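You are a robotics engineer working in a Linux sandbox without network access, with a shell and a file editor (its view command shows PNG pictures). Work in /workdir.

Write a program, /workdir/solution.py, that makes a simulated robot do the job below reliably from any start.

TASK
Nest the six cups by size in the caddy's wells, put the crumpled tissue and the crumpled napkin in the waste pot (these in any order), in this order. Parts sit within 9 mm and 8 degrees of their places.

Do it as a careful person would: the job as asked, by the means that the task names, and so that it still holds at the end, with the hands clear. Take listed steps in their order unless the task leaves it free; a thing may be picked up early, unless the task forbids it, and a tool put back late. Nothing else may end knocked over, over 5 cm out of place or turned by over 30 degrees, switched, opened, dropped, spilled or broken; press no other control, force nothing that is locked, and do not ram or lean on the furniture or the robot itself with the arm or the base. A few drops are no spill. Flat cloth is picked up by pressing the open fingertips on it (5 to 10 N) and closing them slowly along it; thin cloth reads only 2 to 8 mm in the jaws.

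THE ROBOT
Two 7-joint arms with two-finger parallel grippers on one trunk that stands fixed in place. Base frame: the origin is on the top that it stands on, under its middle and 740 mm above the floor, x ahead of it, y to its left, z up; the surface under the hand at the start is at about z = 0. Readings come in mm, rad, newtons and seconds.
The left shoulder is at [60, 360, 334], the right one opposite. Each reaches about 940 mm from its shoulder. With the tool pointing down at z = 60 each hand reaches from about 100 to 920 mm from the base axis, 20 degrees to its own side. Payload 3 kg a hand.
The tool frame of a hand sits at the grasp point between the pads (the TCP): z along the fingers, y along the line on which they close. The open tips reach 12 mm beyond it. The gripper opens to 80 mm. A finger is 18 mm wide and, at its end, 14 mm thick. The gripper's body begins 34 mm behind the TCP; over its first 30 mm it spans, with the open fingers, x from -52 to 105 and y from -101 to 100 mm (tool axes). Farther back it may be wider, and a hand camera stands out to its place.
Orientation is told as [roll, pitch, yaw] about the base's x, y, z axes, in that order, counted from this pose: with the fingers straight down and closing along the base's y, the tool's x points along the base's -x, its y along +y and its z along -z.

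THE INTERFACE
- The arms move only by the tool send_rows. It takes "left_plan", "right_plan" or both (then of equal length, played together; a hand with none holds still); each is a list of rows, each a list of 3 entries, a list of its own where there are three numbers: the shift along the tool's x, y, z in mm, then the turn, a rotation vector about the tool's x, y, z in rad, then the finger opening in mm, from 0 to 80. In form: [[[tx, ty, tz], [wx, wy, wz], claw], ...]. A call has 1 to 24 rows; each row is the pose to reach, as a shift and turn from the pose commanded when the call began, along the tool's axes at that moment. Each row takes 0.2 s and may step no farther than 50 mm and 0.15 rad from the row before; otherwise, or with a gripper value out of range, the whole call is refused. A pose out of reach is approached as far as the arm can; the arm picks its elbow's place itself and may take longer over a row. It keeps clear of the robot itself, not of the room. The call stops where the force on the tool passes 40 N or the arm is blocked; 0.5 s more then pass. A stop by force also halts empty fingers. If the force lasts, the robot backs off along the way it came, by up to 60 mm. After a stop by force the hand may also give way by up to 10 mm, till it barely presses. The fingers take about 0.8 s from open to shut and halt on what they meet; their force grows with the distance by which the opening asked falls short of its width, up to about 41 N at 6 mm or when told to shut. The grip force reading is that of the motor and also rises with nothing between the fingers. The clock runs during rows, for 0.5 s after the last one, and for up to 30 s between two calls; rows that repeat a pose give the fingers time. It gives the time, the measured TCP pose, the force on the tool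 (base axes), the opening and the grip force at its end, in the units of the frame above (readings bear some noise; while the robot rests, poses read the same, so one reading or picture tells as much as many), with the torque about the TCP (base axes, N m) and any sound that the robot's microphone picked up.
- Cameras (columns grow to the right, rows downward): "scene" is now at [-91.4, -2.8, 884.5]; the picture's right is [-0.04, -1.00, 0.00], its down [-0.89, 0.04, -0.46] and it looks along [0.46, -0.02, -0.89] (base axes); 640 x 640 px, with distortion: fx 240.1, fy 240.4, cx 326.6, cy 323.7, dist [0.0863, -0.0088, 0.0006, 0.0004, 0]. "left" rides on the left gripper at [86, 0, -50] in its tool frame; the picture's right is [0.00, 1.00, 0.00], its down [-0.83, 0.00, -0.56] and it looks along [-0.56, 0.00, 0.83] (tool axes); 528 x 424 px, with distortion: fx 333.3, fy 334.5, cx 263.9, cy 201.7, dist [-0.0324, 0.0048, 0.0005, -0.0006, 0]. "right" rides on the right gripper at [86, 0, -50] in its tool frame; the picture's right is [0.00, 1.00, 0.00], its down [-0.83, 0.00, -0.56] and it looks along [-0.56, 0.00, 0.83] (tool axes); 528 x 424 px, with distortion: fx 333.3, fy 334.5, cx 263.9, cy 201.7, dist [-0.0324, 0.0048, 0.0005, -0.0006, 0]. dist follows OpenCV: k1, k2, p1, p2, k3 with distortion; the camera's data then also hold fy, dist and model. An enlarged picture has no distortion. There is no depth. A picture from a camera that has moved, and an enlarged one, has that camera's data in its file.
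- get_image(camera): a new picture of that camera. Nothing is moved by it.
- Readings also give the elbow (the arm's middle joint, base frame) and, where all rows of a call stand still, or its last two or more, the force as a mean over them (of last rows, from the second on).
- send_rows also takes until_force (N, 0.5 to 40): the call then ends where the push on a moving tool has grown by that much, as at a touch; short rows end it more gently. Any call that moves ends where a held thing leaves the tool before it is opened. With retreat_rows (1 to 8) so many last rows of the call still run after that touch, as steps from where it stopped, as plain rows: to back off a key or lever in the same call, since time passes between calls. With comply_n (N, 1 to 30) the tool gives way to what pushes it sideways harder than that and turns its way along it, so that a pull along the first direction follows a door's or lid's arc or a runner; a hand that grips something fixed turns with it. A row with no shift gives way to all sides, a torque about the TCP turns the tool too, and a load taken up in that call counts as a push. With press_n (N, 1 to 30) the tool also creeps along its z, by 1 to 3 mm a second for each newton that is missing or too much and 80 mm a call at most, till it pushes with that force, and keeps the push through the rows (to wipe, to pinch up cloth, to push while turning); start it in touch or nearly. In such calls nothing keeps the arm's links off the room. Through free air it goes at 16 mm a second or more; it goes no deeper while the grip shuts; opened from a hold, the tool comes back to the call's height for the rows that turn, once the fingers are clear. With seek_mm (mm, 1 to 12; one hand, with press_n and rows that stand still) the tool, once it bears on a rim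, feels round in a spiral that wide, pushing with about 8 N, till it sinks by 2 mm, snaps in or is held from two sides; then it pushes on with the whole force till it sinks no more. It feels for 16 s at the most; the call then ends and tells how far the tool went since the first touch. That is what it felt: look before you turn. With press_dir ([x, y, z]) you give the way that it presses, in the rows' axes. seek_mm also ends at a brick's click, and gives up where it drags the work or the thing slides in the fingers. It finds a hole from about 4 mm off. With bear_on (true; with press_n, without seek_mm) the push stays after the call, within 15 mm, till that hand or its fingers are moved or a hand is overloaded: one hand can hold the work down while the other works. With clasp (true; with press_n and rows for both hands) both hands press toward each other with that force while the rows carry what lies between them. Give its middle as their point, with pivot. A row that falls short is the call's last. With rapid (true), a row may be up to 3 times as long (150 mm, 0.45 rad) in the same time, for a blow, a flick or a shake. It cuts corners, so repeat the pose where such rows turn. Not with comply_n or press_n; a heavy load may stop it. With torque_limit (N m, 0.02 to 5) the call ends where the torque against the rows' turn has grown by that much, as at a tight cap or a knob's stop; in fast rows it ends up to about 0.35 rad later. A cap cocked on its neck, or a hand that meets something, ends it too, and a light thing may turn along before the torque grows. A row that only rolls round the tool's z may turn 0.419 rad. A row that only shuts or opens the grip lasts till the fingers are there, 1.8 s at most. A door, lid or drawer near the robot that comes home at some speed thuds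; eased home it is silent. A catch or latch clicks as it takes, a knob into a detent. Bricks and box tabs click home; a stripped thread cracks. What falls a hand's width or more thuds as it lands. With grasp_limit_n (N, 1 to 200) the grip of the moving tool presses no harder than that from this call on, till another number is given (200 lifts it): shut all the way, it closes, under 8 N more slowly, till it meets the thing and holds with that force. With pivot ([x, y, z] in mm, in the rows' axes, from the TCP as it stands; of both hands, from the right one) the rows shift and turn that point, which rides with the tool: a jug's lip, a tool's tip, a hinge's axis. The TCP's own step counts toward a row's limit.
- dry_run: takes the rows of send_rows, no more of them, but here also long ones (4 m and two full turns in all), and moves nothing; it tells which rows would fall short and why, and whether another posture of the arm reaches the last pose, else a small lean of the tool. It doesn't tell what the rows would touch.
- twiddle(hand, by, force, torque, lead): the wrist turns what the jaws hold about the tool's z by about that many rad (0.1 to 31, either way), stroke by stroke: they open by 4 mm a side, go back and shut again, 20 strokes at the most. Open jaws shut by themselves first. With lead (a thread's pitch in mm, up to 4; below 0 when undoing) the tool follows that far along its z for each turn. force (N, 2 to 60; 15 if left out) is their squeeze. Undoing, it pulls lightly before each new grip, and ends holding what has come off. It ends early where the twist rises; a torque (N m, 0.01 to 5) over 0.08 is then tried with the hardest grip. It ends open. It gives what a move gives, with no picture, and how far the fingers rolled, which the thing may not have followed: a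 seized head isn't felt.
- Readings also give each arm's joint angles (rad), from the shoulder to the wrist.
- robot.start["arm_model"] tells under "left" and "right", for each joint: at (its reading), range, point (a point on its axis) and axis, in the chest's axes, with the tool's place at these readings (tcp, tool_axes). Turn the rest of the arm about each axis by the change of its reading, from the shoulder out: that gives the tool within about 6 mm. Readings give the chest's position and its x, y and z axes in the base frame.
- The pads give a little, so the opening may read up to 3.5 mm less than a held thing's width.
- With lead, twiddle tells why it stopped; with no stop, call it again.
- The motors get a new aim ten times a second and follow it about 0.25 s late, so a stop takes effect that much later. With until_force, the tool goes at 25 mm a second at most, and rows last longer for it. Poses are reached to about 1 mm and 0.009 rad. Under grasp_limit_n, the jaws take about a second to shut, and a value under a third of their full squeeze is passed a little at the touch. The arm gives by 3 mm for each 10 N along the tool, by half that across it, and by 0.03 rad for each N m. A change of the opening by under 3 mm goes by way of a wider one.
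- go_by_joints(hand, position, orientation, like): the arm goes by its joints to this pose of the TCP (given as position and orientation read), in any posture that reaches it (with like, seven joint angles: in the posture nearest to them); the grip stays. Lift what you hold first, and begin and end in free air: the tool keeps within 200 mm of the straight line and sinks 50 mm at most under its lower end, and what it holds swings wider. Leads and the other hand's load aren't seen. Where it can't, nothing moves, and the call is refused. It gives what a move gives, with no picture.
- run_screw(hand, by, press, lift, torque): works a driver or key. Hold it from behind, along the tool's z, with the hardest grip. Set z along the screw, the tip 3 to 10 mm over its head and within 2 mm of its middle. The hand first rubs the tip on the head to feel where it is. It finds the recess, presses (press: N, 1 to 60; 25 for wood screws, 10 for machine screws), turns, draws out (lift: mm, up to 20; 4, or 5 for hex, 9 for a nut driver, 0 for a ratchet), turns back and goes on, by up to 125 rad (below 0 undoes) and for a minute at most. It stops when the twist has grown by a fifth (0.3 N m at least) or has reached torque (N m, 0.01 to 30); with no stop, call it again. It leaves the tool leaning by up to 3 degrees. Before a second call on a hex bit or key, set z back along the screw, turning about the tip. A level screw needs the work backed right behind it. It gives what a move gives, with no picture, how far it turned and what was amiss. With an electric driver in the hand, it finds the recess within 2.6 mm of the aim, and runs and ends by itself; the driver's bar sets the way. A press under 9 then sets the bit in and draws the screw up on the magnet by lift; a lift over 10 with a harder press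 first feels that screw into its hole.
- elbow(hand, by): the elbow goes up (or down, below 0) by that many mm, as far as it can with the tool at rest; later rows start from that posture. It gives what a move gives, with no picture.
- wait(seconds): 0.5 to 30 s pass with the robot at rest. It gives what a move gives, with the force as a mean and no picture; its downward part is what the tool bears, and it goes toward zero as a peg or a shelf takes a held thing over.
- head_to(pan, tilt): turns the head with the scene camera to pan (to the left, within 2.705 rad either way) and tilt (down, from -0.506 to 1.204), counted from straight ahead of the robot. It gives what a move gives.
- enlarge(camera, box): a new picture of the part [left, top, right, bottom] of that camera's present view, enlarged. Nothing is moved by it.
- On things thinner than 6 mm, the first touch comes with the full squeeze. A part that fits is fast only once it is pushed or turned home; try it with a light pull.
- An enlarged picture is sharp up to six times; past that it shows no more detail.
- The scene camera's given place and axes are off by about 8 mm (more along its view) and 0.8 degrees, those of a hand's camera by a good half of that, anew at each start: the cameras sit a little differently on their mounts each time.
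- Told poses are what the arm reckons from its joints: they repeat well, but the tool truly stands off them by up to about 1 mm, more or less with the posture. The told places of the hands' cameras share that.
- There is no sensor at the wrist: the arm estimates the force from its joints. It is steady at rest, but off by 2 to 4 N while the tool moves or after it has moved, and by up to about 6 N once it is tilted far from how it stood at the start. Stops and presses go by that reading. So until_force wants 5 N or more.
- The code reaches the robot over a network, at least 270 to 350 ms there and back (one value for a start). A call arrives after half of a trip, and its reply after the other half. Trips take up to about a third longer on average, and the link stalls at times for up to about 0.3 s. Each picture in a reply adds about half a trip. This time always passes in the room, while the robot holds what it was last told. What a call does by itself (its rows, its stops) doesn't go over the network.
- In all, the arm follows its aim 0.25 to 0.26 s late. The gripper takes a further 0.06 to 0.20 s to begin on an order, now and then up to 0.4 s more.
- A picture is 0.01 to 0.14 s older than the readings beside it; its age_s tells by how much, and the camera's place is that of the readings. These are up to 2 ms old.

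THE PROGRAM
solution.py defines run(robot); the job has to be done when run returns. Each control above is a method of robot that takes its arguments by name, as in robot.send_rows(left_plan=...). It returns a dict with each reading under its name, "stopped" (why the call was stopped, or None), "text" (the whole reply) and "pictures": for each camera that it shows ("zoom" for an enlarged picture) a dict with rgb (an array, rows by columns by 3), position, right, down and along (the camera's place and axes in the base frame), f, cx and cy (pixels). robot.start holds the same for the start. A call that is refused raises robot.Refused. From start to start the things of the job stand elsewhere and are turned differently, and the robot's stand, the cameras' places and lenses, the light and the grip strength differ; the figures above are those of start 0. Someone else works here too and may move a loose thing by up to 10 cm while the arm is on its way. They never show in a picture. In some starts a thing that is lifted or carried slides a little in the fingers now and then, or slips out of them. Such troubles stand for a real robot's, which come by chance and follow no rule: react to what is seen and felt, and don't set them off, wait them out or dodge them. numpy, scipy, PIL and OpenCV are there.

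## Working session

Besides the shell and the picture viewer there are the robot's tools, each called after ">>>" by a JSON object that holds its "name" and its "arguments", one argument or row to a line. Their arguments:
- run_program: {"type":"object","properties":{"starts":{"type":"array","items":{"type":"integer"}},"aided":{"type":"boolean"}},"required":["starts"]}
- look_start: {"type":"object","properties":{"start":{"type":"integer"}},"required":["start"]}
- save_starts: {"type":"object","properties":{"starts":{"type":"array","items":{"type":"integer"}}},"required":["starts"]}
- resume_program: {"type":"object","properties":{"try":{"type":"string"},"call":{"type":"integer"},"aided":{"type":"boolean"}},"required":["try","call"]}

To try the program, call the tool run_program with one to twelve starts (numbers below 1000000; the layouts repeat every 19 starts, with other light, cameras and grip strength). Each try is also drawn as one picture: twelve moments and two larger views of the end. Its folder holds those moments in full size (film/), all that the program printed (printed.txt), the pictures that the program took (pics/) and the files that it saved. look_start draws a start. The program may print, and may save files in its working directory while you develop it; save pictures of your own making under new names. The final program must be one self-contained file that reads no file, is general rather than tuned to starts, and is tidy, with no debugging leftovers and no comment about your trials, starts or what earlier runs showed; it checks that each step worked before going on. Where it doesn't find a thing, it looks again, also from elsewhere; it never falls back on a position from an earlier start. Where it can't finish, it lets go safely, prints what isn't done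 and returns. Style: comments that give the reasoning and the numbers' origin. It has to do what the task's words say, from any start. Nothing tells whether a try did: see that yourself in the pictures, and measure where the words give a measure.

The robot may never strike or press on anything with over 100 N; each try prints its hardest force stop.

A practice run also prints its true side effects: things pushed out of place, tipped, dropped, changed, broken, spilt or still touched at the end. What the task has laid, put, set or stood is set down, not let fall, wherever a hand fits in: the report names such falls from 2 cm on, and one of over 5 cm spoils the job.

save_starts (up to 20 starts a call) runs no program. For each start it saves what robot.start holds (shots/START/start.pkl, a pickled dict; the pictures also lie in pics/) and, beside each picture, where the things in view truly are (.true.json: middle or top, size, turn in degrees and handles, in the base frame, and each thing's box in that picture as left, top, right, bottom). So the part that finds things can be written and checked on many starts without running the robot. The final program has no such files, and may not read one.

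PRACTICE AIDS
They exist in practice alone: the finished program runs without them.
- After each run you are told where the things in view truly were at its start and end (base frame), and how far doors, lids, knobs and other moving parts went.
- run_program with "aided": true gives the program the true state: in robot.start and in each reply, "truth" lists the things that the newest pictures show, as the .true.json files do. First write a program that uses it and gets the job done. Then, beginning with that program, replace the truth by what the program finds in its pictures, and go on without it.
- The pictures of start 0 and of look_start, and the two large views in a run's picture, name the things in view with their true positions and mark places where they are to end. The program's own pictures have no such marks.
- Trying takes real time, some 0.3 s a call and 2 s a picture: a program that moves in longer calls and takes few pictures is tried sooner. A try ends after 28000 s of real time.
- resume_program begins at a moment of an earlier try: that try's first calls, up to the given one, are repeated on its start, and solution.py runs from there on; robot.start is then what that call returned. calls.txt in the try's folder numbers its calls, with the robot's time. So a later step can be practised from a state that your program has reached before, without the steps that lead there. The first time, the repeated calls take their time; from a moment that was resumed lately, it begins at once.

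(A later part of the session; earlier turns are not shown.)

```bash
cd /workdir; sed -n 300,600p src/f_job.py; cat src/z_dev.py; cat build.py
```

```text
                CHECK_THING(new)  #DEV
                return new
        if again is None:
            raise Setback(f"the {thing.kind.name} is no longer where it was")
        room.loose.append(again)
        CHECK_THING(again)  #DEV
        return again

    def approach(self, plan):
        """Come over a thing with open fingers, and look at it and its neighbours. Returns the mended plan."""
        arm, kind = plan.arm, plan.thing.kind
        arm.opening = kind.free
        over = plan.pick.at_height(plan.travel)
        arm.go(over)
        if over.lean[1] < 0:   # what is straight under the hand would then be out of the picture
            back = (plan.travel - kind.height) * np.tan(over.lean[1]) * unit(over.yaw)
            arm.attempt(over.moved(over.at + lifted(back, 0.0)))
        thing = self.confirm(arm, plan.thing, neighbours=True)
        if kind is WAD or self.room.clearance(arm, plan.pick, thing) < 6:   # only now is a wad's width well seen
            plan = self.plan([thing], [arm], plan.spot)
            if plan is None:
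                raise Setback(f"there is no room round the {kind.name}")
        arm.go(plan.pick.moved(lifted(thing.at, plan.travel)))
        return self.take_aim(replace(plan, thing=thing))

    def take_aim(self, plan):
        """Look at the thing with the fingertips 14 mm over a wad or 28 over a cup.
        Returns the plan, with the thing's place as seen from there."""
        arm, kind = plan.arm, plan.thing.kind
        arm.go(plan.pick.moved(lifted(plan.thing.at, kind.height + (26 if kind is WAD else 40))), step=25.0)
        thing = self.confirm(arm, plan.thing)
        pick = plan.pick.moved(lifted(thing.at, plan.pick.at[2]))
        if self.room.clearance(arm, pick, thing) < 0:
            raise Setback(f"there is no room round the {kind.name}")
        return replace(plan, thing=thing, pick=pick)

    def see_hold(self, arm, hold):
        """See how far the cup has slid down the fingers.
        Returns the hold, and the picture with cup and fingers left out."""
        size, tcp, view = hold.size, arm.measured().at, self.picture(arm)
        rim = tcp + ((hold.rim or size.height) - hold.hang) * UP
        seen = hold.rim and find_held_rim(view, size, rim)
        LOG('hold slid %s gap %.1f' % (seen and round(rim[2] - seen, 1), arm.gap), 2)  #DEV
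        if seen and abs(rim[2] - seen) > 2:   # less is the measurement's own scatter
            hold, rim = replace(hold, hang=hold.hang + rim[2] - seen), lifted(rim[:2], seen)
        CHECK_HOLD(size, tcp + (size.height - hold.hang) * UP, tcp - hold.hang * UP)  #DEV
        view.hide(cone(tcp - hold.hang * UP, size.foot + 1.5, rim, size.radius + 3))
        return hold, arm.hide_fingers(view)

    def pick_cup(self, plan):
        arm, size = plan.arm, plan.thing.kind
        if arm.lower(plan.pick) > 3:
            raise Setback(f"the fingers don't get down into the {size.name}")
        arm.fingers(size.touch + SPREAD)
        if not arm.holding:
            raise Setback(f"the fingers are not in the {size.name}")
        # The spread fingers have centred the cup on themselves; it still stands on the table.
        # At a steep lean the camera is right over the rim's near side, and can't tell its height.
        pose, steep = arm.measured(), plan.pick.lean[1] >= STEEP_LEANS[0, 1]
        rim = None if steep else find_held_rim(self.picture(arm), size, lifted(pose.at[:2], size.height))
        LOG('spread gap %.1f bias %s' % (arm.gap, rim and rim - size.height), 2)  #DEV
        hold = Hold(size, pose.at[2], rim if rim and abs(rim - size.height) < 7 else None)
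        # The next look is taken just off the table, where a poor hold would do no harm.
        arm.carry(pose.at_height(pose.at[2] + 15), step=10.0)
        hold, _ = self.see_hold(arm, hold)
        if hold.hang > pose.at[2] + 5:
            arm.lower(plan.pick)
            raise Setback(f"the {size.name} slides off the fingers")
        return hold

    def pick_wad(self, plan):
        """Closing jaws may turn a wad to its flat sides and roll it to the pads' edge, where the least
        slide would lose it. It is then taken anew where it has settled. Returns the mended plan."""
        arm = plan.arm
        for _ in range(3):
            if arm.lower(plan.pick) > 4:
                raise Setback("the fingers don't get down beside the wad")
            before = self.picture(arm)
            arm.fingers(0.0, grasp_limit_n=WAD_GRIP_N)
            alike = likeness(before, self.picture(arm), lifted(plan.thing.at, WAD.height / 2))
            LOG('wad gap %.1f alike %.2f %s' % (arm.gap, alike, CHECK_GRIP(arm)), 2)  #DEV
            # A wad that has kept its place scores about 0.9, a rolled one 0.2. Through its middle it reads 31 or more.
            if alike > 0.55 and arm.gap > 28 and not arm.slipped:
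                return plan
            arm.fingers(WAD.free)
            plan = self.take_aim(plan)
        raise Setback("the wad is not well in the jaws")

    # ----- Setting down -----

    def see_mouth(self, view, size, near):
        """The middle of the ring that the cup is to enter. None if the caddy has been moved."""
        radius, top = self.room.mouth(size)
        ring = trace_ring(view, near, radius, top, 6.0)
        LOG('mouth %s' % (ring and (ring.at.round(1), (ring.at - near).round(1), round(ring.radius - radius, 2), round(ring.share, 2)),), 2)  #DEV
        if ring and abs(ring.radius - radius) < 1.5:
            return ring.at

    def refind_caddy(self, plan):
        """With a thing in hand: find the caddy again, and a pose for setting the thing down in it."""
        room = self.room
        plan.arm.rise(plan.travel)
        room.caddy = find_caddy(self.hand_view(plan.arm), room.caddy) or room.caddy
        return self.onward(plan, None)

    def nest(self, plan, hold):
        """Carry a held cup to just over its well or stack, and seat it there."""
        arm, size, room = plan.arm, hold.size, self.room
        for _ in range(3):
            arm.carry(plan.place.at_height(plan.travel))
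            hold, view = self.see_hold(arm, hold)
            mouth = self.see_mouth(view, size, room.caddy.place(size.well_u))
            if mouth is not None:
                arm.carry(plan.place.moved(lifted(mouth, room.mouth(size)[1] + 12 + hold.hang)), step=25.0)
                # From here the cup hides half of the mouth, so this look only tells that it is still there.
                hold, view = self.see_hold(arm, hold)
                again = self.see_mouth(view, size, mouth)
                if again is not None and apart(again, mouth) < 4:
                    return self.seat(arm, size, plan.place.moved(lifted(mouth, room.seat(size) + hold.hang)))
            plan = self.refind_caddy(plan)
        raise Setback(f"the place for the {size.name} is not to be seen")

    def seat(self, arm, size, home):
        """Lower the cup home by touch, let go, and check that the stack has grown by one nested cup."""
        room = self.room
        # Aiming 1 mm under the seat keeps the push small, though a stop comes 0.25 s late.
        short = arm.lower(home.at_height(home.at[2] - 1))
        LOG('seated short %.1f force %s' % (short, arm.reading('force')), 2)  #DEV
        if short > 17:   # on a well's edge it would be 22 or more, on a rim 57
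            raise Setback(f"the {size.name} doesn't go into its place")
        # The walls bind before a cup is home: by up to 3 mm a small one, which does no harm, and 5 a large one.
        if size is LARGE and short > 5:
            arm.press(SEATING_N)
            LOG('pressed z %.1f to %.1f force %s' % (arm.measured().at[2], arm.measured().at[2] - home.at[2] + 1, arm.reading('force')), 2)  #DEV
        arm.fingers(size.free)
        arm.go(arm.aim.at_height(room.seat(size) + size.height + 90), step=25.0)
        if count_stack(self.picture(arm), size, room.caddy.place(size.well_u)) != room.done[size] + 1:
            raise Setback(f"the {size.name} isn't seen in its stack")
        room.done[size] += 1

    def bin(self, plan):
        """Carry a held wad to just over the pot, and put it in."""
        arm = plan.arm
        for _ in range(3):
            arm.carry(plan.place.at_height(plan.travel))
            plan = self.refind_caddy(plan)
            arm.carry(plan.place.at_height(plan.travel))
            before = self.picture(arm)
            arm.attempt(plan.place.at_height(POT_TOP + 40), step=25.0, until_force=TOUCH)
            # A wad that slips out from here on may well land in the pot; the check at the end will tell.
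            if arm.slipped or pot_in_place(self.hand_view(arm), self.room.caddy):
                return self.leave_in_pot(plan, before)
        raise Setback("the waste pot is not to be seen")

    def leave_in_pot(self, plan, before):
        """Lower the wad as far as the fingers fit, let go, and check that it has stayed in the pot."""
        arm, room = plan.arm, self.room
        # A finger is 14.5 thick up to 6 behind the TCP and then gains 0.66 a mm. Opened by 4, both
        # have to fit the pot's 90 with 4 to spare, or they would wedge and lift the caddy.
        slim, spare = POT_TOP - 6, (86 - 4 - arm.gap) / 2 - 14.5
        home = plan.place.at_height(max(plan.place.at[2], slim - max(spare, 0) / 0.66))
        # The wad passes the pot's edge 5 nearer to the middle. With the TCP under that edge, it is surely inside.
        entry = home.at[:2] + (room.caddy.place(POT_U) - home.at[:2]) / 3
        short = arm.lower(home.moved(lifted(entry, max(home.at[2], slim))))
        if short > 3 and arm.aim.at[2] > POT_TOP and not arm.slipped:
            raise Setback("the wad has caught on the pot's edge")
        arm.attempt(home, step=20.0, until_force=TOUCH)
        LOG('pot gap %.1f z %.1f short %.1f off %s' % (arm.gap, arm.aim.at[2], short, (arm.measured().at - home.at).round(1)))  #DEV
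        kept = arm.holding
        arm.fingers(arm.gap + 4)
        arm.rise(slim + 3)
        arm.fingers(52.0)   # with only their slim ends in the pot, the fingers can clear the wad's creases
        arm.go(plan.place.at_height(plan.travel), step=20.0)
        change = pot_change(before, self.picture(arm), room.caddy)
        arm.fingers(0.0, grasp_limit_n=WAD_GRIP_N)
        # A wad covers 1000 mm², but the napkin is as brown as the pot's floor, and a wall may hide half of it.
        # So one that was kept until it was inside needs less proof than one that slipped out above.
        if arm.holding or change < (150 if kept else 400):
            raise Setback("the wad hasn't stayed in the pot")
        room.done[WAD] += 1

    def set_down(self, plan):
        """Set a held thing down on the table."""
        arm, place = plan.arm, plan.place
        arm.carry(place.at_height(plan.travel))
        arm.carry(place.at_height(place.at[2] + 25), step=25.0)
        if arm.lower(place.at_height(place.at[2] - 1)) > 13:   # a thing can't have slid by more
            raise Setback(f"something is under the {plan.thing.kind.name}")
        arm.fingers(plan.thing.kind.free)
        self.room.loose.append(replace(plan.thing, at=plan.spot))

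    def put_back(self, plan):
        """After a setback, get rid of what is still in the hand: on a free spot, where the next try is easier,
        else where it was, and at worst on whatever is straight below."""
        arm = plan.arm
        for spot in [*self.room.free_spots(plan.thing)[:6:2], plan.thing.at]:
            with suppress(Setback):
                if arm.holding:
                    self.set_down(self.onward(plan, spot))
            if arm.opening == plan.thing.kind.free:
                return
        if arm.holding:
            arm.lower(arm.aim.at_height(plan.pick.at[2]))
            arm.fingers(plan.thing.kind.free)

    def move(self, plan):
        """Pick a thing up and take it where the plan says. Whatever happens, the hand ends empty."""
        arm, kind, taken = plan.arm, plan.thing.kind, False
        try:
            plan = self.approach(plan)
            plan, hold = (self.pick_wad(plan), None) if kind is WAD else (plan, self.pick_cup(plan))
            self.room.loose.remove(plan.thing)
            taken = True
            arm.carry(arm.aim.at_height(plan.travel), step=30.0)
            if plan.spot is not None:
                self.set_down(plan)
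            elif kind is WAD:
                self.bin(plan)
            else:
                self.nest(plan, hold)
        except Setback:
            LOG('move setback: %s' % (__import__('sys').exc_info()[1],))  #DEV
            self.mishaps.append((arm, arm.goal))
            if taken:
                self.doubt = kind is not WAD
                self.put_back(plan)
            else:
                arm.fingers(kind.free)
            raise

    # ----- The whole -----

    def one_round(self, kind, failures):
        # Cups that aren't accounted for could be hit; wads are too low for that.
        self.survey({SMALL, LARGE, kind})
        if kind not in self.unfinished()[:1]:   # a recount has changed what comes next
            return
        things = self.room.things(kind)
        if not things:
            raise Setback(f"no further {kind.name} is to be seen")
        # What has gone wrong twice in a row may well go better from another place.
        plan = (failures in (2, 4) and self.make_way(things)) or self.plan(things, self.arms) or self.make_way(things)
        if plan is None:
            raise Setback(f"no arm has a clear way to a {kind.name}")
        self.move(plan)

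    def unfinished(self):
        return [kind for kind in ORDER if self.room.done[kind] < kind.count]

    def work(self):
        calibrated, checked, failures = False, False, 0
        for _ in range(ROUNDS):
            try:
                if not calibrated:
                    self.calibrate()
                    calibrated = True
                if self.unfinished():
                    self.one_round(self.unfinished()[0], failures)
                else:
                    self.find_caddy()
                    self.recount()
                    checked = not self.unfinished()
                failures, self.mishaps = 0, []
            except Setback as why:
                print(f"Setback: {why}.")
                failures += 1
            if checked or failures == PATIENCE:
                break
        for arm in self.arms:
            arm.park()
        for kind in self.unfinished():
            print(f"Not done: only {self.room.done[kind]} of the {kind.count} {kind.name}s are in the caddy.")
        print("The job is done." if checked else "The job could not be finished and checked.")


def run(robot):
    robot = SPY(robot)  #DEV
    Job(robot).work()

import pickle as _pk
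_S = {'t': 0.0, 'truth': [], 'n': 0, 'log': open('log.txt', 'w') if __name__ != 'vis' else None}
def LOG(text, level=1):
    if _S['log'] is None: return
    line = '%6.1f #%d %s' % (_S['t'], _S['n'], str(text).replace('np.float64', '').replace('array', '').replace('\n', ' '))
    _S['log'].write(line + '\n'); _S['log'].flush()
_print = print
def print(*a):
    LOG(' '.join(map(str, a))); _print(*a)
class SPY:
    def __init__(s, r): s.r, s.start, s.Refused = r, r.start, r.Refused
    def __getattr__(s, n):
        def f(**k):
            _S['n'] += 1
            rep = getattr(s.r, n)(**k)
            _S['t'] = rep.get('time_s', _S['t'])
            if rep.get('truth'):
                _S['truth'] = rep['truth'] + ([o for o in _S['truth'] if o not in rep['truth']] if n == 'enlarge' and _S.get('last') == 'enlarge' else [])
            _S['last'] = n
            if n in ('get_image', 'enlarge'):
                import sys; fr = sys._getframe(); tags = []
                while fr: tags.append(fr.f_code.co_name); fr = fr.f_back
                p = list(rep['pictures'].values())[0]
                _S.setdefault('pics', []).append(dict(n=_S['n'], position=p['position'], cx=p['cx'], tags=tags[1:7], truth=rep.get('truth'), rep={a: b for a, b in rep.items() if a not in ('pictures', 'truth', 'text')}))
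                _pk.dump(_S['pics'], open('pics.pkl', 'wb'))
            if rep.get('stopped') and 'as much as was asked' not in rep['stopped']: LOG('STOP %s %s' % (n, rep['stopped']))
            if 'thud' in rep.get('text', '') or 'ound' in rep.get('text', '').replace('round', ''): LOG('TEXT ' + rep['text'][:300])
            return rep
        return f
def _near(kind, at):
    key = {'small cup': 'small', 'large cup': 'large', 'paper wad': 'crumpled', 'caddy': 'caddy'}[kind]
    c = [o for o in _S['truth'] if key in o['name']]
    return min(c, key=lambda o: apart(o['centre'], at)) if c else None
def CHECK_THING(t):
    o = _near(t.kind.name, t.at)
    LOG('seen %s %s err %s' % (t.kind.name, t.at.round(1), o and (t.at - o['centre'][:2]).round(1)), 2)
def CHECK_ROOM(room):
    o = _near('caddy', room.caddy.at)
    out = 'survey caddy %s %.0f err %s' % (room.caddy.at.round(), np.degrees(wrap(room.caddy.yaw)), o and ((room.caddy.at - o['centre'][:2]).round(), round(np.degrees(wrap(room.caddy.yaw - np.radians(o['yaw']))), 1)))
    for t in room.loose:
        o = _near(t.kind.name, t.at); out += ' %s%s%s' % (t.kind.name[0], t.at.round().astype(int), 'e%.0f' % apart(o['centre'], t.at) if o else '')
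    LOG(out)
def CHECK_HOLD(size, rim, foot):
    o = _near(size.name, rim)
    if o and abs(o['centre'][2] - (rim + foot)[2] / 2) < 40: LOG('   true: mid err %s tilt %s (seen %.1f) foot z err %.1f' % (((rim + foot) / 2 - o['centre']).round(1), o['tilt'], np.degrees(apart(rim, foot) / size.height), foot[2] - o['foot_top_z'][0]), 2)
def CHECK_SWING(arm, pose):
    turn, shift, out = np.eye(3), arm.chest, []
    for angle, at, point, axis in zip(arm.reading("joint angles"), arm.model["at"], arm.model["point"], arm.model["axis"]):
        place = turn @ point + shift; out.append(place)
        turn = turn @ Rotation.from_rotvec((angle - at) * np.array(axis)).as_matrix()
        shift = place - turn @ point
    axis = pose.axes[:, 2]; back = pose.at - WRIST_BACK * axis; m, r = arm.wrist(pose) - back, out[5] - back
    _S.setdefault('swing', []).append((_S['n'], arm.side, *pose.at, pose.yaw, pose.lean[1], np.linalg.norm(m + back - arm.shoulder), np.arctan2(np.cross(m, r) @ axis, m @ r), *arm.reading("joint angles"), *out[3]))
    np.save('swing.npy', np.array(_S['swing']))
def CHECK_GRIP(arm):
    p = arm.measured(); o = _near('paper wad', p.at)
    if not o: return ''
    t = p.to_tool(np.array(o['centre']))
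    return 'true %s [%3.0f %3.0f y%4.0f t%3.0f] lean %.2f z %.1f' % (o['name'][9:], t[0], t[2], (o['yaw'] - np.degrees(p.yaw) + 90) % 180 - 90, o['tilt'], p.lean[1], p.at[2])
import sys,re
parts=['a_head','b_things','c_view','d_arm','e_room','f_job']
s=''.join(open(f'/workdir/src/{p}.py').read() for p in parts)
if 'final' in sys.argv:
    s=''.join(l for l in s.splitlines(True) if not l.rstrip().endswith('#DEV'))
    s=re.sub(r'Refused as why:\n(?!.*why)','Refused:\n',s)
else: s+=open('/workdir/src/z_dev.py').read()
open('/workdir/solution.py','w').write(s); compile(s,'solution.py','exec'); print(len(s.splitlines()),'lines')
```

```bash
cd /workdir; cat src/c_view.py; cat lg.sh; cat lint.py
```

```text
# ---------------------------------------------------------------------------------------------
# Pictures. There is no depth, so each thing is sought in a top view at its own known height.
# ---------------------------------------------------------------------------------------------


class View:
    """A picture with its camera. Colours are logarithms, counted from the picture's median (the
    grey table), which removes the camera's brightness and colour cast."""

    def __init__(self, camera, picture):
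        self.camera, self.picture = camera, picture
        logs = np.log(picture["rgb"].astype(np.float32) + 6)   # the 6 damps the grain in the dark
        light, warm = logs.mean(-1), logs[..., 0] - logs[..., 2]   # warm is high on wood, small cups and napkin
        self.light, self.warm = light - np.median(light), warm - np.median(warm)
        self.focal = np.array([picture["f"], picture.get("fy", picture["f"])])
        self.middle = np.array([picture["cx"], picture["cy"]])
        self.distortion = np.array(picture.get("dist", np.zeros(5)), float)
        self.blind = np.zeros(self.light.shape, np.uint8)
        self.mounted(np.zeros(6))

    def mounted(self, mount):
        """Correct the camera's told place by a shift and a rotation vector, in its own axes."""
        told = np.array([self.picture[axis] for axis in ("right", "down", "along")])
        self.position = self.picture["position"] + mount[:3] @ told
        self.axes = Rotation.from_rotvec(mount[3:]).as_matrix() @ told
        return self

    def project(self, points):
        seen = (points - self.position) @ self.axes.T
        # Clipping keeps points that are behind the camera or far outside from folding back in.
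        x, y = np.moveaxis(np.clip(seen[..., :2] / np.maximum(seen[..., 2:], 1e-3), -1.6, 1.6), -1, 0)
        k1, k2, p1, p2, _ = self.distortion
        r2 = x * x + y * y
        radial = 1 + k1 * r2 + k2 * r2 * r2
        bent = [x * radial + 2 * p1 * x * y + p2 * (r2 + 2 * x * x),
                y * radial + 2 * p2 * x * y + p1 * (r2 + 2 * y * y)]
        return np.stack(bent, -1) * self.focal + self.middle

    def on_level(self, pixels, z):
        """The xy where these pixels' rays meet the level plane at z."""
        flat = ((pixels - self.middle) / self.focal).reshape(-1, 1, 2)
        rays = lifted(cv2.undistortPoints(flat, np.eye(3), self.distortion)[:, 0], 1.0) @ self.axes
        return self.position[:2] + rays[:, :2] * ((z - self.position[2]) / rays[:, 2])[:, None]

    def sample(self, channel, points):
        """The channel's values at a 2-D array of points; NaN where the picture doesn't show them."""
        known = np.where(self.blind, np.float32(np.nan), channel)
        return cv2.remap(known, self.project(points).astype(np.float32), None, cv2.INTER_LINEAR,
                         borderValue=np.nan)

    def shown(self, points):
        """The share of these points that lies in the picture's usable part."""
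        return np.isfinite(self.sample(self.light, points[None])).mean()

    def hide(self, points):
        """From now on, leave out the part of the picture that the hull of these points covers."""
        if ((points - self.position) @ self.axes[2]).min() > 10:
            cv2.fillConvexPoly(self.blind, cv2.convexHull(self.project(points).astype(np.int32)), 1)


def joined(left, right):
    """One picture from two enlargements that lie side by side in the same camera's view."""
    scale = left["f"] / right["f"]
    move = np.array([[scale, 0, left["cx"] - scale * right["cx"]], [0, scale, left["cy"] - scale * right["cy"]]])
    rows, columns = left["rgb"].shape[:2]
    size = int(move[0, 2] + scale * right["rgb"].shape[1]), rows
    rgb = cv2.warpAffine(right["rgb"], move, size, borderMode=cv2.BORDER_REPLICATE)
    rgb[:, :columns] = left["rgb"]
    return {**left, "rgb": rgb}


def grid(low, high, step):
    """The xy of a top view's cells, indexed [x, y]."""
    return np.stack(np.meshgrid(*(np.arange(a, b, step) for a, b in zip(low, high)), indexing="ij"), -1)


def shifted(image, offset):
    """The top view, read at each cell plus an offset in cells (one for all, or one for each)."""
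    rows, columns = np.indices(image.shape, np.float32)
    offset = np.float32(offset)
    return cv2.remap(image, columns + offset[..., 1], rows + offset[..., 0], cv2.INTER_LINEAR, borderValue=np.nan)


SPOKES = around(90)


@dataclass
class Ring:
    """A level, bright ring in one picture: a cup's rim or a well's edge."""
    view: View
    z: float   # the height and the radius that it was sought with
    sought: float
    at: np.ndarray
    radius: float
    share: float   # of its round that was traced
    pixels: np.ndarray

    @property
    def centre(self):
        """Its middle in space: a ring that looks too wide is that much nearer to the camera."""
        camera = self.view.position
        return camera + (lifted(self.at, self.z) - camera) * self.sought / self.radius


def flank(view, points, spokes):
    """The level step across a 3 mm bead; longer where it is seen at a slant."""
    ray = points - view.position
    return 3.0 * np.hypot(1, (ray[..., :2] * spokes).sum(-1) / ray[..., 2])[..., None] * spokes


def bead_scores(view, spokes, middles, radii):
    """How much like a rim's bead the picture is, up to 2, for each spoke and each circle. A bead is
    brighter than the cup's inside and differs from what lies outside; in the hand's shade the table
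    may outshine it. Each of its two edges counts half at a contrast of 0.1, ten times the grain."""
    points = middles + lifted(np.reshape(radii, (-1, 1)) * spokes[:, None], 0.0)
    step = lifted(flank(view, points, spokes[:, None]), 0.0)

    def rise(channel, edge):
        inside, outside = (view.sample(cv2.GaussianBlur(channel, (0, 0), 0.8), points + (edge + side) * step)
                           for side in (-0.3, 0.3))
        return gaussian_filter1d(np.nan_to_num(outside - inside), 1.5, axis=0)

    inner, outer = rise(view.light, -0.5), np.hypot(rise(view.light, 0.5), rise(view.warm, 0.5) / 2)
    return inner / (abs(inner) + 0.1) + outer / (outer + 0.1)


def trace_ring(view, at, sought, z, slack=4.0, least=0.3):
    """Find a rim or edge within slack of the given circle, over at least that share of its round."""
    circle, step = np.array([*at, sought], float), 0.25
    offsets = np.arange(-12, 12.1, step)
    for reach, swell in ((slack, 1.5), (1.0, 0.75)):   # try shifts and radii: first coarsely, then finely
        scores = bead_scores(view, SPOKES, lifted(circle[:2], z), circle[2] + offsets)
        shifts = np.linspace(-reach, reach, 17)
        tries = np.stack(np.meshgrid(shifts, shifts, np.linspace(-swell, swell, 7)), -1).reshape(-1, 3)
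        index = np.round((tries @ lifted(SPOKES, 1.0).T - offsets[0]) / step).astype(int).clip(0, len(offsets) - 1)
        total = scores[np.arange(len(SPOKES)), index].mean(1) - 0.01 * (circle[2] + tries[:, 2] - sought) ** 2
        circle += tries[total.argmax()]
    offsets = np.arange(-1.5, 1.6, step)
    scores = bead_scores(view, SPOKES, lifted(circle[:2], z), circle[2] + offsets)
    crests = offsets[scores.argmax(1)]
    clear = (scores.max(1) > 0.9) & (abs(crests) < 1.1)
    if clear.mean() >= least:
        pixels = view.project(lifted(circle[:2] + (circle[2] + crests)[clear, None] * SPOKES[clear], z))
        return Ring(view, z, sought, circle[:2], circle[2], clear.mean(), pixels)


def find_rings(view, radius, z, low, high, least=0.6):
    """The rims of this radius and height between low and high, the most complete first.
    Chance arcs on other things make up about half a round at most."""
    step = 1.5
    cells = grid(low - radius - 6, high + radius + 6, step)
    light = view.sample(cv2.GaussianBlur(view.light, (0, 0), 0.7), lifted(cells, z))
    votes = np.zeros_like(light)
    for spoke in around(36)[:18]:
        side = flank(view, lifted(cells[::8, ::8], z), spoke) * 1.15 / step
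        side = cv2.resize(np.float32(side), light.shape[::-1])
        flanks = shifted(light, side), shifted(light, -side)
        ridge = (light - np.maximum(*flanks)) / 0.06
        for sign, outer in zip((1, -1), flanks):
            vote = np.nan_to_num(np.clip(np.maximum(ridge, np.minimum((outer - light) / 0.3, 0.6)), 0, 1))
            votes += np.nan_to_num(shifted(vote, sign * spoke * radius / step)) / 36
    rings = []
    for _ in range(10):
        at = cells[np.unravel_index(votes.argmax(), votes.shape)]
        if votes.max() < least / 2.5:
            break
        votes[np.linalg.norm(cells - at, axis=-1) < radius] = 0
        ring = trace_ring(view, at, radius, z, least=least)
        if ring and abs(ring.radius / radius - 1) < 0.07:   # an uncorrected camera is off by up to 4 %
            rings.append(ring)
    return sorted(rings, key=lambda ring: -ring.share)


def count_stack(view, size, well):
    """How many cups are nested in a well, from the height of the top rim; 0 if none is seen.
    Seen from above, the top rim is whole, while the lower ones show by 0.65 at most."""
    tops = BOARD_TOP + size.height + size.pitch * np.arange(size.count)
    rings = [trace_ring(view, well, size.radius, top, 8.0, 0.75) for top in tops]
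    rings = [ring for ring in rings if ring and apart(ring.centre, well) < 9]
    if not rings:
        return 0
    rim = min(rings, key=lambda ring: abs(ring.radius - size.radius)).centre
    over = rim[2] - tops - 2.5   # a cup may stick up to 5 mm short of its seat, but never goes below it
    LOG('stack off %s rim over %s' % ((rim[:2] - well).round(1), (rim[2] - tops).round(1)))  #DEV
    return 1 + int(abs(over).argmin()) if abs(over).min() < 6.5 else 0


def find_held_rim(view, size, near):
    """The height of a held cup's rim, from the third of it that faces the camera; None if unclear.
    The fingers keep it in place sideways."""
    toward = view.position - near
    spokes = unit(np.arctan2(toward[1], toward[0]) + np.linspace(-1.05, 1.05, 21))
    middles = near + np.arange(-24, 8, 0.5)[:, None] * UP
    scores = gaussian_filter1d(bead_scores(view, spokes, middles, size.radius).mean(0), 1.0)
    LOG('rim contrast %.2f' % scores.max(), 2)  #DEV
    return middles[scores.argmax(), 2] if scores.max() > 1.2 else None   # a rim scores 1.6


def find_caddy(view, known=None):
    """The caddy, or None. The pattern is wood inside the board's outline and none outside, and the pot's
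    black top edge with lighter things beside it. A hand camera shows only a part of it, where dark cups
    could pass for the pot of a caddy turned round; so it seeks no farther than a known one may be moved."""
    low, high = (known.at - 120, known.at + 120) if known else TABLE
    yaws = known.yaw + np.arange(-7, 8) / 10 if known else np.arange(0, 2 * np.pi, 0.1)
    step, reach = 5.0, 150.0   # the reach takes in the board at any yaw
    cells = grid(low - reach, high + reach + step, step)
    wood = np.clip(view.sample(view.warm, lifted(cells, BOARD_TOP)) / 0.5, 0, 1)
    dark = np.clip(-view.sample(view.light, lifted(cells, POT_TOP)) / 0.7, -0.5, 1.5)
    wood, dark = np.nan_to_num(wood, nan=0.3), np.nan_to_num(dark, nan=0.3)
    offsets = grid([-reach, -reach], [reach + 1, reach + 1], step)
    best, caddy = 0.65, None   # half of what it scores in full view
    for yaw in yaws:
        local = Caddy(np.zeros(2), yaw).local(offsets)
        edge = box_distance(local, BOARD) / 15
        board = -edge * np.exp(-edge ** 2) * (local[..., 0] < POT_U - POT[0])
        edge = (box_distance(local - [POT_U, 0], POT) + POT_WALL / 2) / 7.5
        pot = (1 - 2 * edge ** 2) * np.exp(-edge ** 2)
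        score = sum(cv2.matchTemplate(image, np.float32(2 * (shape - shape.mean()) / abs(shape).sum()), cv2.TM_CCORR)
                    for image, shape in ((wood, board), (dark, pot)))
        if score.max() > best:
            best, caddy = score.max(), Caddy(cells[np.unravel_index(score.argmax(), score.shape)] + reach, yaw)
    LOG('caddy score %s %.2f' % (view.camera, best), 2)  #DEV
    return caddy and align_caddy(view, align_caddy(view, caddy, 2.5), 0.8)


def align_caddy(view, rough, step):
    """Shift and turn the caddy by up to five steps, till board and pot lie on their outlines.
    A side that faces the camera is outlined by its lower edge, any other by its upper one."""
    camera, shifts = rough.local(view.position[:2]), grid([-5, -5], [6, 6], 1.0).reshape(-1, 1, 2) * step
    yaws, scores = rough.yaw + np.arange(-5, 6) * step / 150, 0
    for u, half, low, high, channel in ((0, BOARD, 0, BOARD_TOP, view.warm),
                                        (POT_U, POT, BOARD_TOP, POT_TOP, -view.light)):
        normals = np.repeat(around(4).round(), 12, axis=0)
        edges = (normals + normals[:, ::-1] * np.tile(np.linspace(-0.85, 0.85, 12), 4)[:, None]) * half + [u, 0]
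        heights = np.where(((camera - edges) * normals).sum(1) > 0, low, high)
        inside, outside = (view.sample(cv2.GaussianBlur(channel, (0, 0), 1.0), lifted(np.concatenate(
            [rough.at + shifts + (edges + side * normals) @ turn_z(yaw)[:2, :2].T for yaw in yaws]), heights))
            for side in (-step - 0.5, step + 0.5))
        scores = scores + np.nan_to_num(np.tanh(np.maximum(inside - outside, 0))).sum(1)
    turn, shift = divmod(scores.argmax(), len(shifts))
    return Caddy(rough.at + shifts[shift, 0], yaws[turn])


def pot_in_place(view, caddy):
    """From close over the pot: whether its two black end walls are where they should be."""
    inside, outside = (view.sample(view.light, np.array([
        [[*caddy.place(POT_U + u, side * (POT[1] + step)), POT_TOP] for u in np.linspace(-35, 35, 15)]
        for side in (-1, 1)])) for step in (-6, 4))
    contrast = (outside - inside)[np.isfinite(outside - inside)]   # about 1
    LOG('pot edge %d points, %s' % (len(contrast), np.percentile(contrast, [15, 50]).round(2) if len(contrast) else ''), 2)  #DEV
    return len(contrast) > 5 and np.percentile(contrast, 15) > 0.25


def pot_change(before, after, caddy):
    """The area of the pot's inside that differs between two pictures from the same place, in mm²."""
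    local = grid(-np.array(POT) + 10, np.array(POT) - 10, 1.0)
    cells = lifted(caddy.place(POT_U) + local @ turn_z(caddy.yaw)[:2, :2].T, BOARD_TOP + WAD.height)
    changes = [cv2.GaussianBlur(after.sample(new, cells) - before.sample(old, cells), (0, 0), 1.5)
               for old, new in ((before.light, after.light), (before.warm, after.warm))]
    LOG('pot change %s' % [int((np.hypot(*changes) > t).sum()) for t in (.1, .15, .2, .3)], 2)  #DEV
    return (np.hypot(*changes) > 0.2).sum()


def creased(view, cells):
    """The cells (1 mm) that creased things cover: surely, and perhaps. The white tissue can be as grey as
    the table and the napkin is as brown as wood, but only they have crisp edges: the table's shades are soft."""
    crispness = 0
    for channel, weight in ((view.light, 1.0), (view.warm, 0.5)):
        top = view.sample(cv2.GaussianBlur(channel, (0, 0), 0.8), lifted(cells, WAD.height / 2))
        top = cv2.GaussianBlur(top, (5, 5), 0.8)
        crispness = crispness + weight * np.hypot(*np.gradient(top - cv2.GaussianBlur(top, (9, 9), 2.5)))
    seen = np.isfinite(crispness)
    least = max(0.008, 3.5 * np.median(crispness[seen]) if seen.any() else 0.0)   # well over the grain
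    small, wide = (cv2.getStructuringElement(cv2.MORPH_ELLIPSE, (mm, mm)) for mm in (7, 15))
    for share in (1.0, 0.8):
        marked = np.uint8(np.nan_to_num(crispness) > share * least)
        solid = binary_fill_holes(cv2.morphologyEx(marked, cv2.MORPH_CLOSE, small))
        yield cv2.morphologyEx(np.uint8(solid), cv2.MORPH_OPEN, wide)   # sheds lines and specks


def find_wads(view, low, high):
    """Compact, creased patches of a wad's size: 35 by 41 mm, and up to 14 more with blur and slant."""
    cells = grid(low - 40, high + 40, 1.0)
    wads = []
    for patches in creased(view, cells):
        for line in cv2.findContours(patches, cv2.RETR_EXTERNAL, cv2.CHAIN_APPROX_NONE)[0]:
            outline = cells[line[:, 0, 1], line[:, 0, 0]]
            at, widths = (outline.min(0) + outline.max(0)) / 2, np.ptp(outline @ around(24).T, axis=0)
            if (widths.min() > 27 and widths.max() < 64 and cv2.contourArea(line) > 0.62 * widths.min() * widths.max()
                    and all(apart(at, wad.at) > SAME for wad in wads)):
                wads.append(Thing(WAD, at, outline))
    return [wad for wad in wads if (TABLE[0] < wad.at).all() and (wad.at < TABLE[1]).all()]


def find_again(view, thing):
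    """A thing that is still about where it was, else None. Less evidence has to do than for finding it:
    near the hand a rim is shaded and partly hidden, and a wad's shadow may join its patch."""
    kind = thing.kind
    if kind is WAD:
        for wad in find_wads(view, thing.at - 70, thing.at + 70):
            if apart(wad.at, thing.at) < SAME:
                return wad
        cells = grid(thing.at - 110, thing.at + 110, 1.0)
        core = next(creased(view, cells))[np.linalg.norm(cells - thing.at, axis=-1) < 13]
        LOG('wad core %.2f' % core.mean(), 2)  #DEV
        return thing if core.mean() > 0.95 else None
    shown = view.shown(lifted(thing.at + kind.radius * SPOKES, kind.height))
    ring = trace_ring(view, thing.at, kind.radius, kind.height, 6.0, max(0.2, 0.55 * shown))
    LOG('ring again %s of %.2f' % (ring and (round(ring.share, 2), round(ring.radius, 1)), shown), 2)  #DEV
    return ring and Thing(kind, ring.at)


def likeness(before, after, at):
    """How alike two pictures from the same place show the creases round a point, up to 1. They may have
    shifted by 8 to the side, which is how closing jaws centre a thing, and by 3 across that."""
    cells = at + grid([-15, -20], [15, 20], 0.5) @ after.axes[[1, 0]]

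    def creases(view):
        crisp = cv2.GaussianBlur(view.light, (0, 0), 1.5) - cv2.GaussianBlur(view.light, (0, 0), 8.0)
        return np.nan_to_num(view.sample(crisp, cells))

    return cv2.matchTemplate(creases(before), creases(after)[6:-6, 16:-16], cv2.TM_CCOEFF_NORMED).max()


def fit_mounts(rings):
    """The errors of the cameras' mounts that make all sightings of each ring agree, and the misfit.
    Uncorrected, the head camera misplaces things by up to 25 mm and a hand camera by up to 11."""
    cameras = ("scene", "left", "right")
    spreads = np.array([[8, 8, 15, 0.014, 0.014, 0.014]] + [[4.5, 4.5, 8, 0.008, 0.008, 0.008]] * 2)   # as told
    firsts, owners = [], []
    for ring in rings:   # two cups of a size stand at least 58 mm apart
        same = [i for i, first in enumerate(firsts) if first.z == ring.z and apart(first.at, ring.at) < 40]
        owners.append(same[0] if same else len(firsts))
        firsts += [] if same else [ring]

    def misfits(guess):
        mounts, middles = guess[:18].reshape(3, 6) * spreads, guess[18:].reshape(-1, 2)
        parts = [guess[:18]]
        for ring, owner in zip(rings, owners):
            view = ring.view.mounted(mounts[cameras.index(ring.view.camera)])
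            off = np.linalg.norm(view.on_level(ring.pixels[::6], ring.z) - middles[owner], axis=1) - ring.sought
            parts.append(off / 2.5)   # 15 such points count as the arm's own error of under 1 mm
        return np.concatenate(parts)

    fit = least_squares(misfits, np.concatenate([np.zeros(18), *(ring.at for ring in firsts)]), loss="soft_l1")
    return dict(zip(cameras, fit.x[:18].reshape(3, 6) * spreads)), 2.5 * np.percentile(abs(fit.fun[18:]), 90)

#!/bin/bash
# lg.sh RUN [extra grep -v]
grep -v "score\|contrast\|survey\|short r\|short l\|wall ${2:+\|$2}" runs/$1/log.txt | cut -c1-${W:-170}
import ast,builtins,sys,re
s=open('/workdir/solution.py').read(); t=ast.parse(s)
defs=set(dir(builtins))
for n in ast.walk(t):
    if isinstance(n,(ast.FunctionDef,ast.ClassDef)): defs.add(n.name)
    elif isinstance(n,ast.Name) and not isinstance(n.ctx,ast.Load): defs.add(n.id)
    elif isinstance(n,ast.arg): defs.add(n.arg)
    elif isinstance(n,ast.alias): defs.add((n.asname or n.name).split('.')[0])
    elif isinstance(n,ast.ExceptHandler) and n.name: defs.add(n.name)
print('undefined',{n.id for n in ast.walk(t) if isinstance(n,ast.Name) and n.id not in defs})
print('unused',[d for d in defs-set(dir(builtins)) if len(re.findall(r'\b%s\b'%d,s))<2])
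attrs={n.attr for n in ast.walk(t) if isinstance(n,ast.Attribute) and isinstance(n.value,ast.Name) and n.value.id in('self','arm','room','size','kind','plan','hold','view','thing','idle')}
known=defs|{n.attr for n in ast.walk(t) if isinstance(n,ast.Attribute) and not isinstance(n.ctx,ast.Load)}
print('attrs',attrs-known); print('longest',max(len(l) for l in s.splitlines() if '#DEV' not in l))
```

```bash
cd /workdir; ls runs | tail -30; grep -n "short " runs/066*423*/log.txt | head -40; echo; grep -n "short [lr]" runs/066*434*/log.txt | head
```

```text
062_start416
062_start433
062_start434
062_start452
063_start400
063_start401
063_start402
063_start403
063_start404
063_start405
063_start406
063_start407
063_start408
063_start409
063_start471
063_start490
064_start406
065_start471
066_start410
066_start411
066_start412
066_start419
066_start421
066_start422
066_start423
066_start424
066_start425
066_start426
066_start428
066_start509
26: 138.3 #64 short left goal [186.5 -82.4  78.5] now [186.2 -83.1  79.7]: stopped in row 4 (left hand): the force on the tool changed by as much as was asked; the commanded pose now lies on the row's line, as far along as the tool got
27: 138.3 #64 seated short 1.2 force [-0.1  1.7  1.2]
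46: 194.4 #93 short left goal [186.8 -83.5  88.4] now [186.9 -83.6  94.1]: stopped in row 6 (left hand): the force on the tool changed by as much as was asked; the commanded pose now lies on the row's line, as far along as the tool got
47: 194.4 #93 seated short 5.7 force [-0.7  1.2  1.3]
51: 217.5 #104 dry left of 11: left hand would fall short: row 5, 6, 7, 8, 9, 10, 11 (row 5: the arm would meet the other arm; short by 64.0 mm and 0.75 rad; another posture of the arm reaches the last pose)
52: 217.5 #105 dry left of 10: left hand would fall short: row 5, 6, 7, 8, 9, 10 (row 5: the arm would meet the other arm; short by 92.0 mm and 0.75 rad; another posture of the arm reaches the last pose)
53: 217.5 #106 dry left of 10: left hand would fall short: row 5, 6, 7, 8, 9 (row 5: the arm would meet the other arm; short by 122.0 mm and 0.803 rad; another posture of the arm reaches the last pose)
54: 217.5 #107 dry left of 9: left hand would fall short: row 5, 6, 7, 8 (row 5: the arm would meet the other arm; short by 62.0 mm and 0.157 rad; another posture of the arm reaches the last pose)
55: 217.5 #108 dry left of 9: left hand would fall short: row 5, 6, 7, 8 (row 5: the arm would meet the other arm; short by 82.0 mm and 0.035 rad; another posture of the arm reaches the last pose)
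56: 217.5 #109 dry left of 10: left hand would fall short: row 5, 6, 7, 8, 9 (row 5: the arm would meet the other arm; short by 124.0 mm and 0.698 rad; another posture of the arm reaches the last pose)
57: 217.5 #110 dry left of 9: left hand would fall short: row 5, 6, 7, 8 (row 5: the arm would meet the other arm; short by 65.0 mm and 0.227 rad; another posture of the arm reaches the last pose)
58: 217.5 #111 dry left of 9: left hand would fall short: row 5, 6, 7, 8 (row 5: the arm would meet the other arm; short by 95.0 mm and 0.209 rad; another posture of the arm reaches the last pose)
59: 217.5 #112 dry left of 9: left hand would fall short: row 5, 6, 7, 8 (row 5: the arm would meet the other arm; short by 73.0 mm and 0.593 rad; another posture of the arm reaches the last pose)
60: 217.5 #113 dry left of 9: left hand would fall short: row 5, 6, 7, 8 (row 5: the arm would meet the other arm; short by 125.0 mm and 0.698 rad; another posture of the arm reaches the last pose)
61: 217.5 #114 dry left of 9: left hand would fall short: row 5, 6, 7, 8 (row 5: the arm would meet the other arm; short by 63.0 mm and 0.192 rad; another posture of the arm reaches the last pose)
62: 217.5 #115 dry left of 10: left hand would fall short: row 5, 6, 7, 8, 9, 10 (row 5: the arm would meet the other arm; short by 86.0 mm and 0.052 rad; another posture of the arm reaches the last pose)
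63: 217.5 #116 dry left of 9: left hand would fall short: row 5, 6, 7, 8 (row 5: the arm would meet the other arm; short by 110.0 mm and 0.698 rad; another posture of the arm reaches the last pose)
64: 217.5 #117 dry left of 9: left hand would fall short: row 5, 6, 7, 8 (row 5: the arm would meet the other arm; short by 72.0 mm and 0.07 rad; another posture of the arm reaches the last pose)
65: 217.5 #118 dry left of 9: left hand would fall short: row 5, 6, 7, 8 (row 5: the arm would meet the other arm; short by 65.0 mm and 0.175 rad; another posture of the arm reaches the last pose)
66: 217.5 #119 dry left of 9: left hand would fall short: row 5, 6, 7, 8 (row 5: the arm would meet the other arm; short by 118.0 mm and 0.227 rad; another posture of the arm reaches the last pose)
67: 217.5 #120 dry left of 10: left hand would fall short: row 5, 6, 7, 8, 9 (row 5: the arm would meet the other arm; short by 129.0 mm and 0.646 rad; another posture of the arm reaches the last pose)
68: 217.5 #121 dry left of 9: left hand would fall short: row 5, 6, 7, 8 (row 5: the arm would meet the other arm; short by 125.0 mm and 0.628 rad; another posture of the arm reaches the last pose)
69: 217.5 #122 dry left of 9: left hand would fall short: row 5, 6, 7, 8 (row 5: the arm would meet the other arm; short by 65.0 mm and 0.244 rad; another posture of the arm reaches the last pose)
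70: 217.5 #123 dry left of 9: left hand would fall short: row 5, 6, 7, 8 (row 5: the arm would meet the other arm; short by 78.0 mm and 0.262 rad; another posture of the arm reaches the last pose)
71: 217.5 #124 dry left of 9: left hand would fall short: row 5, 6, 7, 8 (row 5: the arm would meet the other arm; short by 65.0 mm and 0.192 rad; another posture of the arm reaches the last pose)
72: 217.5 #125 dry left of 9: left hand would fall short: row 5, 6, 7, 8 (row 5: the arm would meet the other arm; short by 109.0 mm and 0.227 rad; another posture of the arm reaches the last pose)
73: 217.5 #126 dry left of 10: left hand would fall short: row 5, 6, 7, 8, 9, 10 (row 5: the arm would meet the other arm; short by 86.0 mm and 0.07 rad; another posture of the arm reaches the last pose)
74: 217.5 #127 dry left of 9: left hand would fall short: row 5, 6, 7, 8 (row 5: the arm would meet the other arm; short by 126.0 mm and 0.646 rad; another posture of the arm reaches the last pose)
75: 217.5 #128 dry right of 9: right hand would fall short: row 5, 6, 7 (row 5: the arm would meet the robot's body; short by 130.0 mm and 0.0 rad; another posture of the arm reaches the last pose)
76: 217.5 #129 dry right of 9: right hand would fall short: row 6 (row 6: the arm would meet the robot's body; short by 57.0 mm and 0.0 rad; another posture of the arm reaches the last pose)
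77: 217.5 #130 dry left of 11: left hand would fall short: row 5, 6, 7, 8, 9, 10, 11 (row 5: the arm would meet the other arm; short by 48.0 mm and 0.681 rad; another posture of the arm reaches the last pose)
85: 268.9 #148 short right goal [440.   0.  66.] now [440.2   0.7  69.5]: stopped in row 4 (right hand): the force on the tool changed by as much as was asked; the commanded pose now lies on the row's line, as far along as the tool got
103: 320.7 #174 short left goal [186.5 -83.9  96.9] now [186.4 -84.  105. ]: stopped in row 6 (left hand): the force on the tool changed by as much as was asked; the commanded pose now lies on the row's line, as far along as the tool got
104: 320.7 #174 seated short 8.1 force [0.1 1.5 0.6]
123: 379.7 #203 short left goal [265.3 -77.3 163.6] now [264.8 -77.4 164.5]: stopped in row 5 (left hand): the force on the tool changed by as much as was asked; the commanded pose now lies on the row's line, as far along as the tool got
124: 379.7 #203 seated short 0.9 force [1.2 2.2 0.8]
143: 439.0 #231 short left goal [265.1 -78.2 177.1] now [265.4 -78.3 183.1]: stopped in row 10 (left hand): the force on the tool changed by as much as was asked; the commanded pose now lies on the row's line, as far along as the tool got
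144: 439.0 #231 seated short 6.0 force [ 0.1  0.8 -0.3]
146: 441.7 #232 short left goal [265.4 -78.3 183.1] now [265.5 -79.3 179.2]: stopped in row 10 (left hand): the force on the tool passed its limit at 40 N (the readings are from after the stop); the commanded pose is now the measured one
167: 504.3 #260 short right goal [265.2 -77.5 191.5] now [266.  -77.4 198.3]: stopped in row 10 (right hand): the force on the tool changed by as much as was asked; the commanded pose now lies on the row's line, as far along as the tool got
grep: runs/066*434*/log.txt: No such file or directory
```

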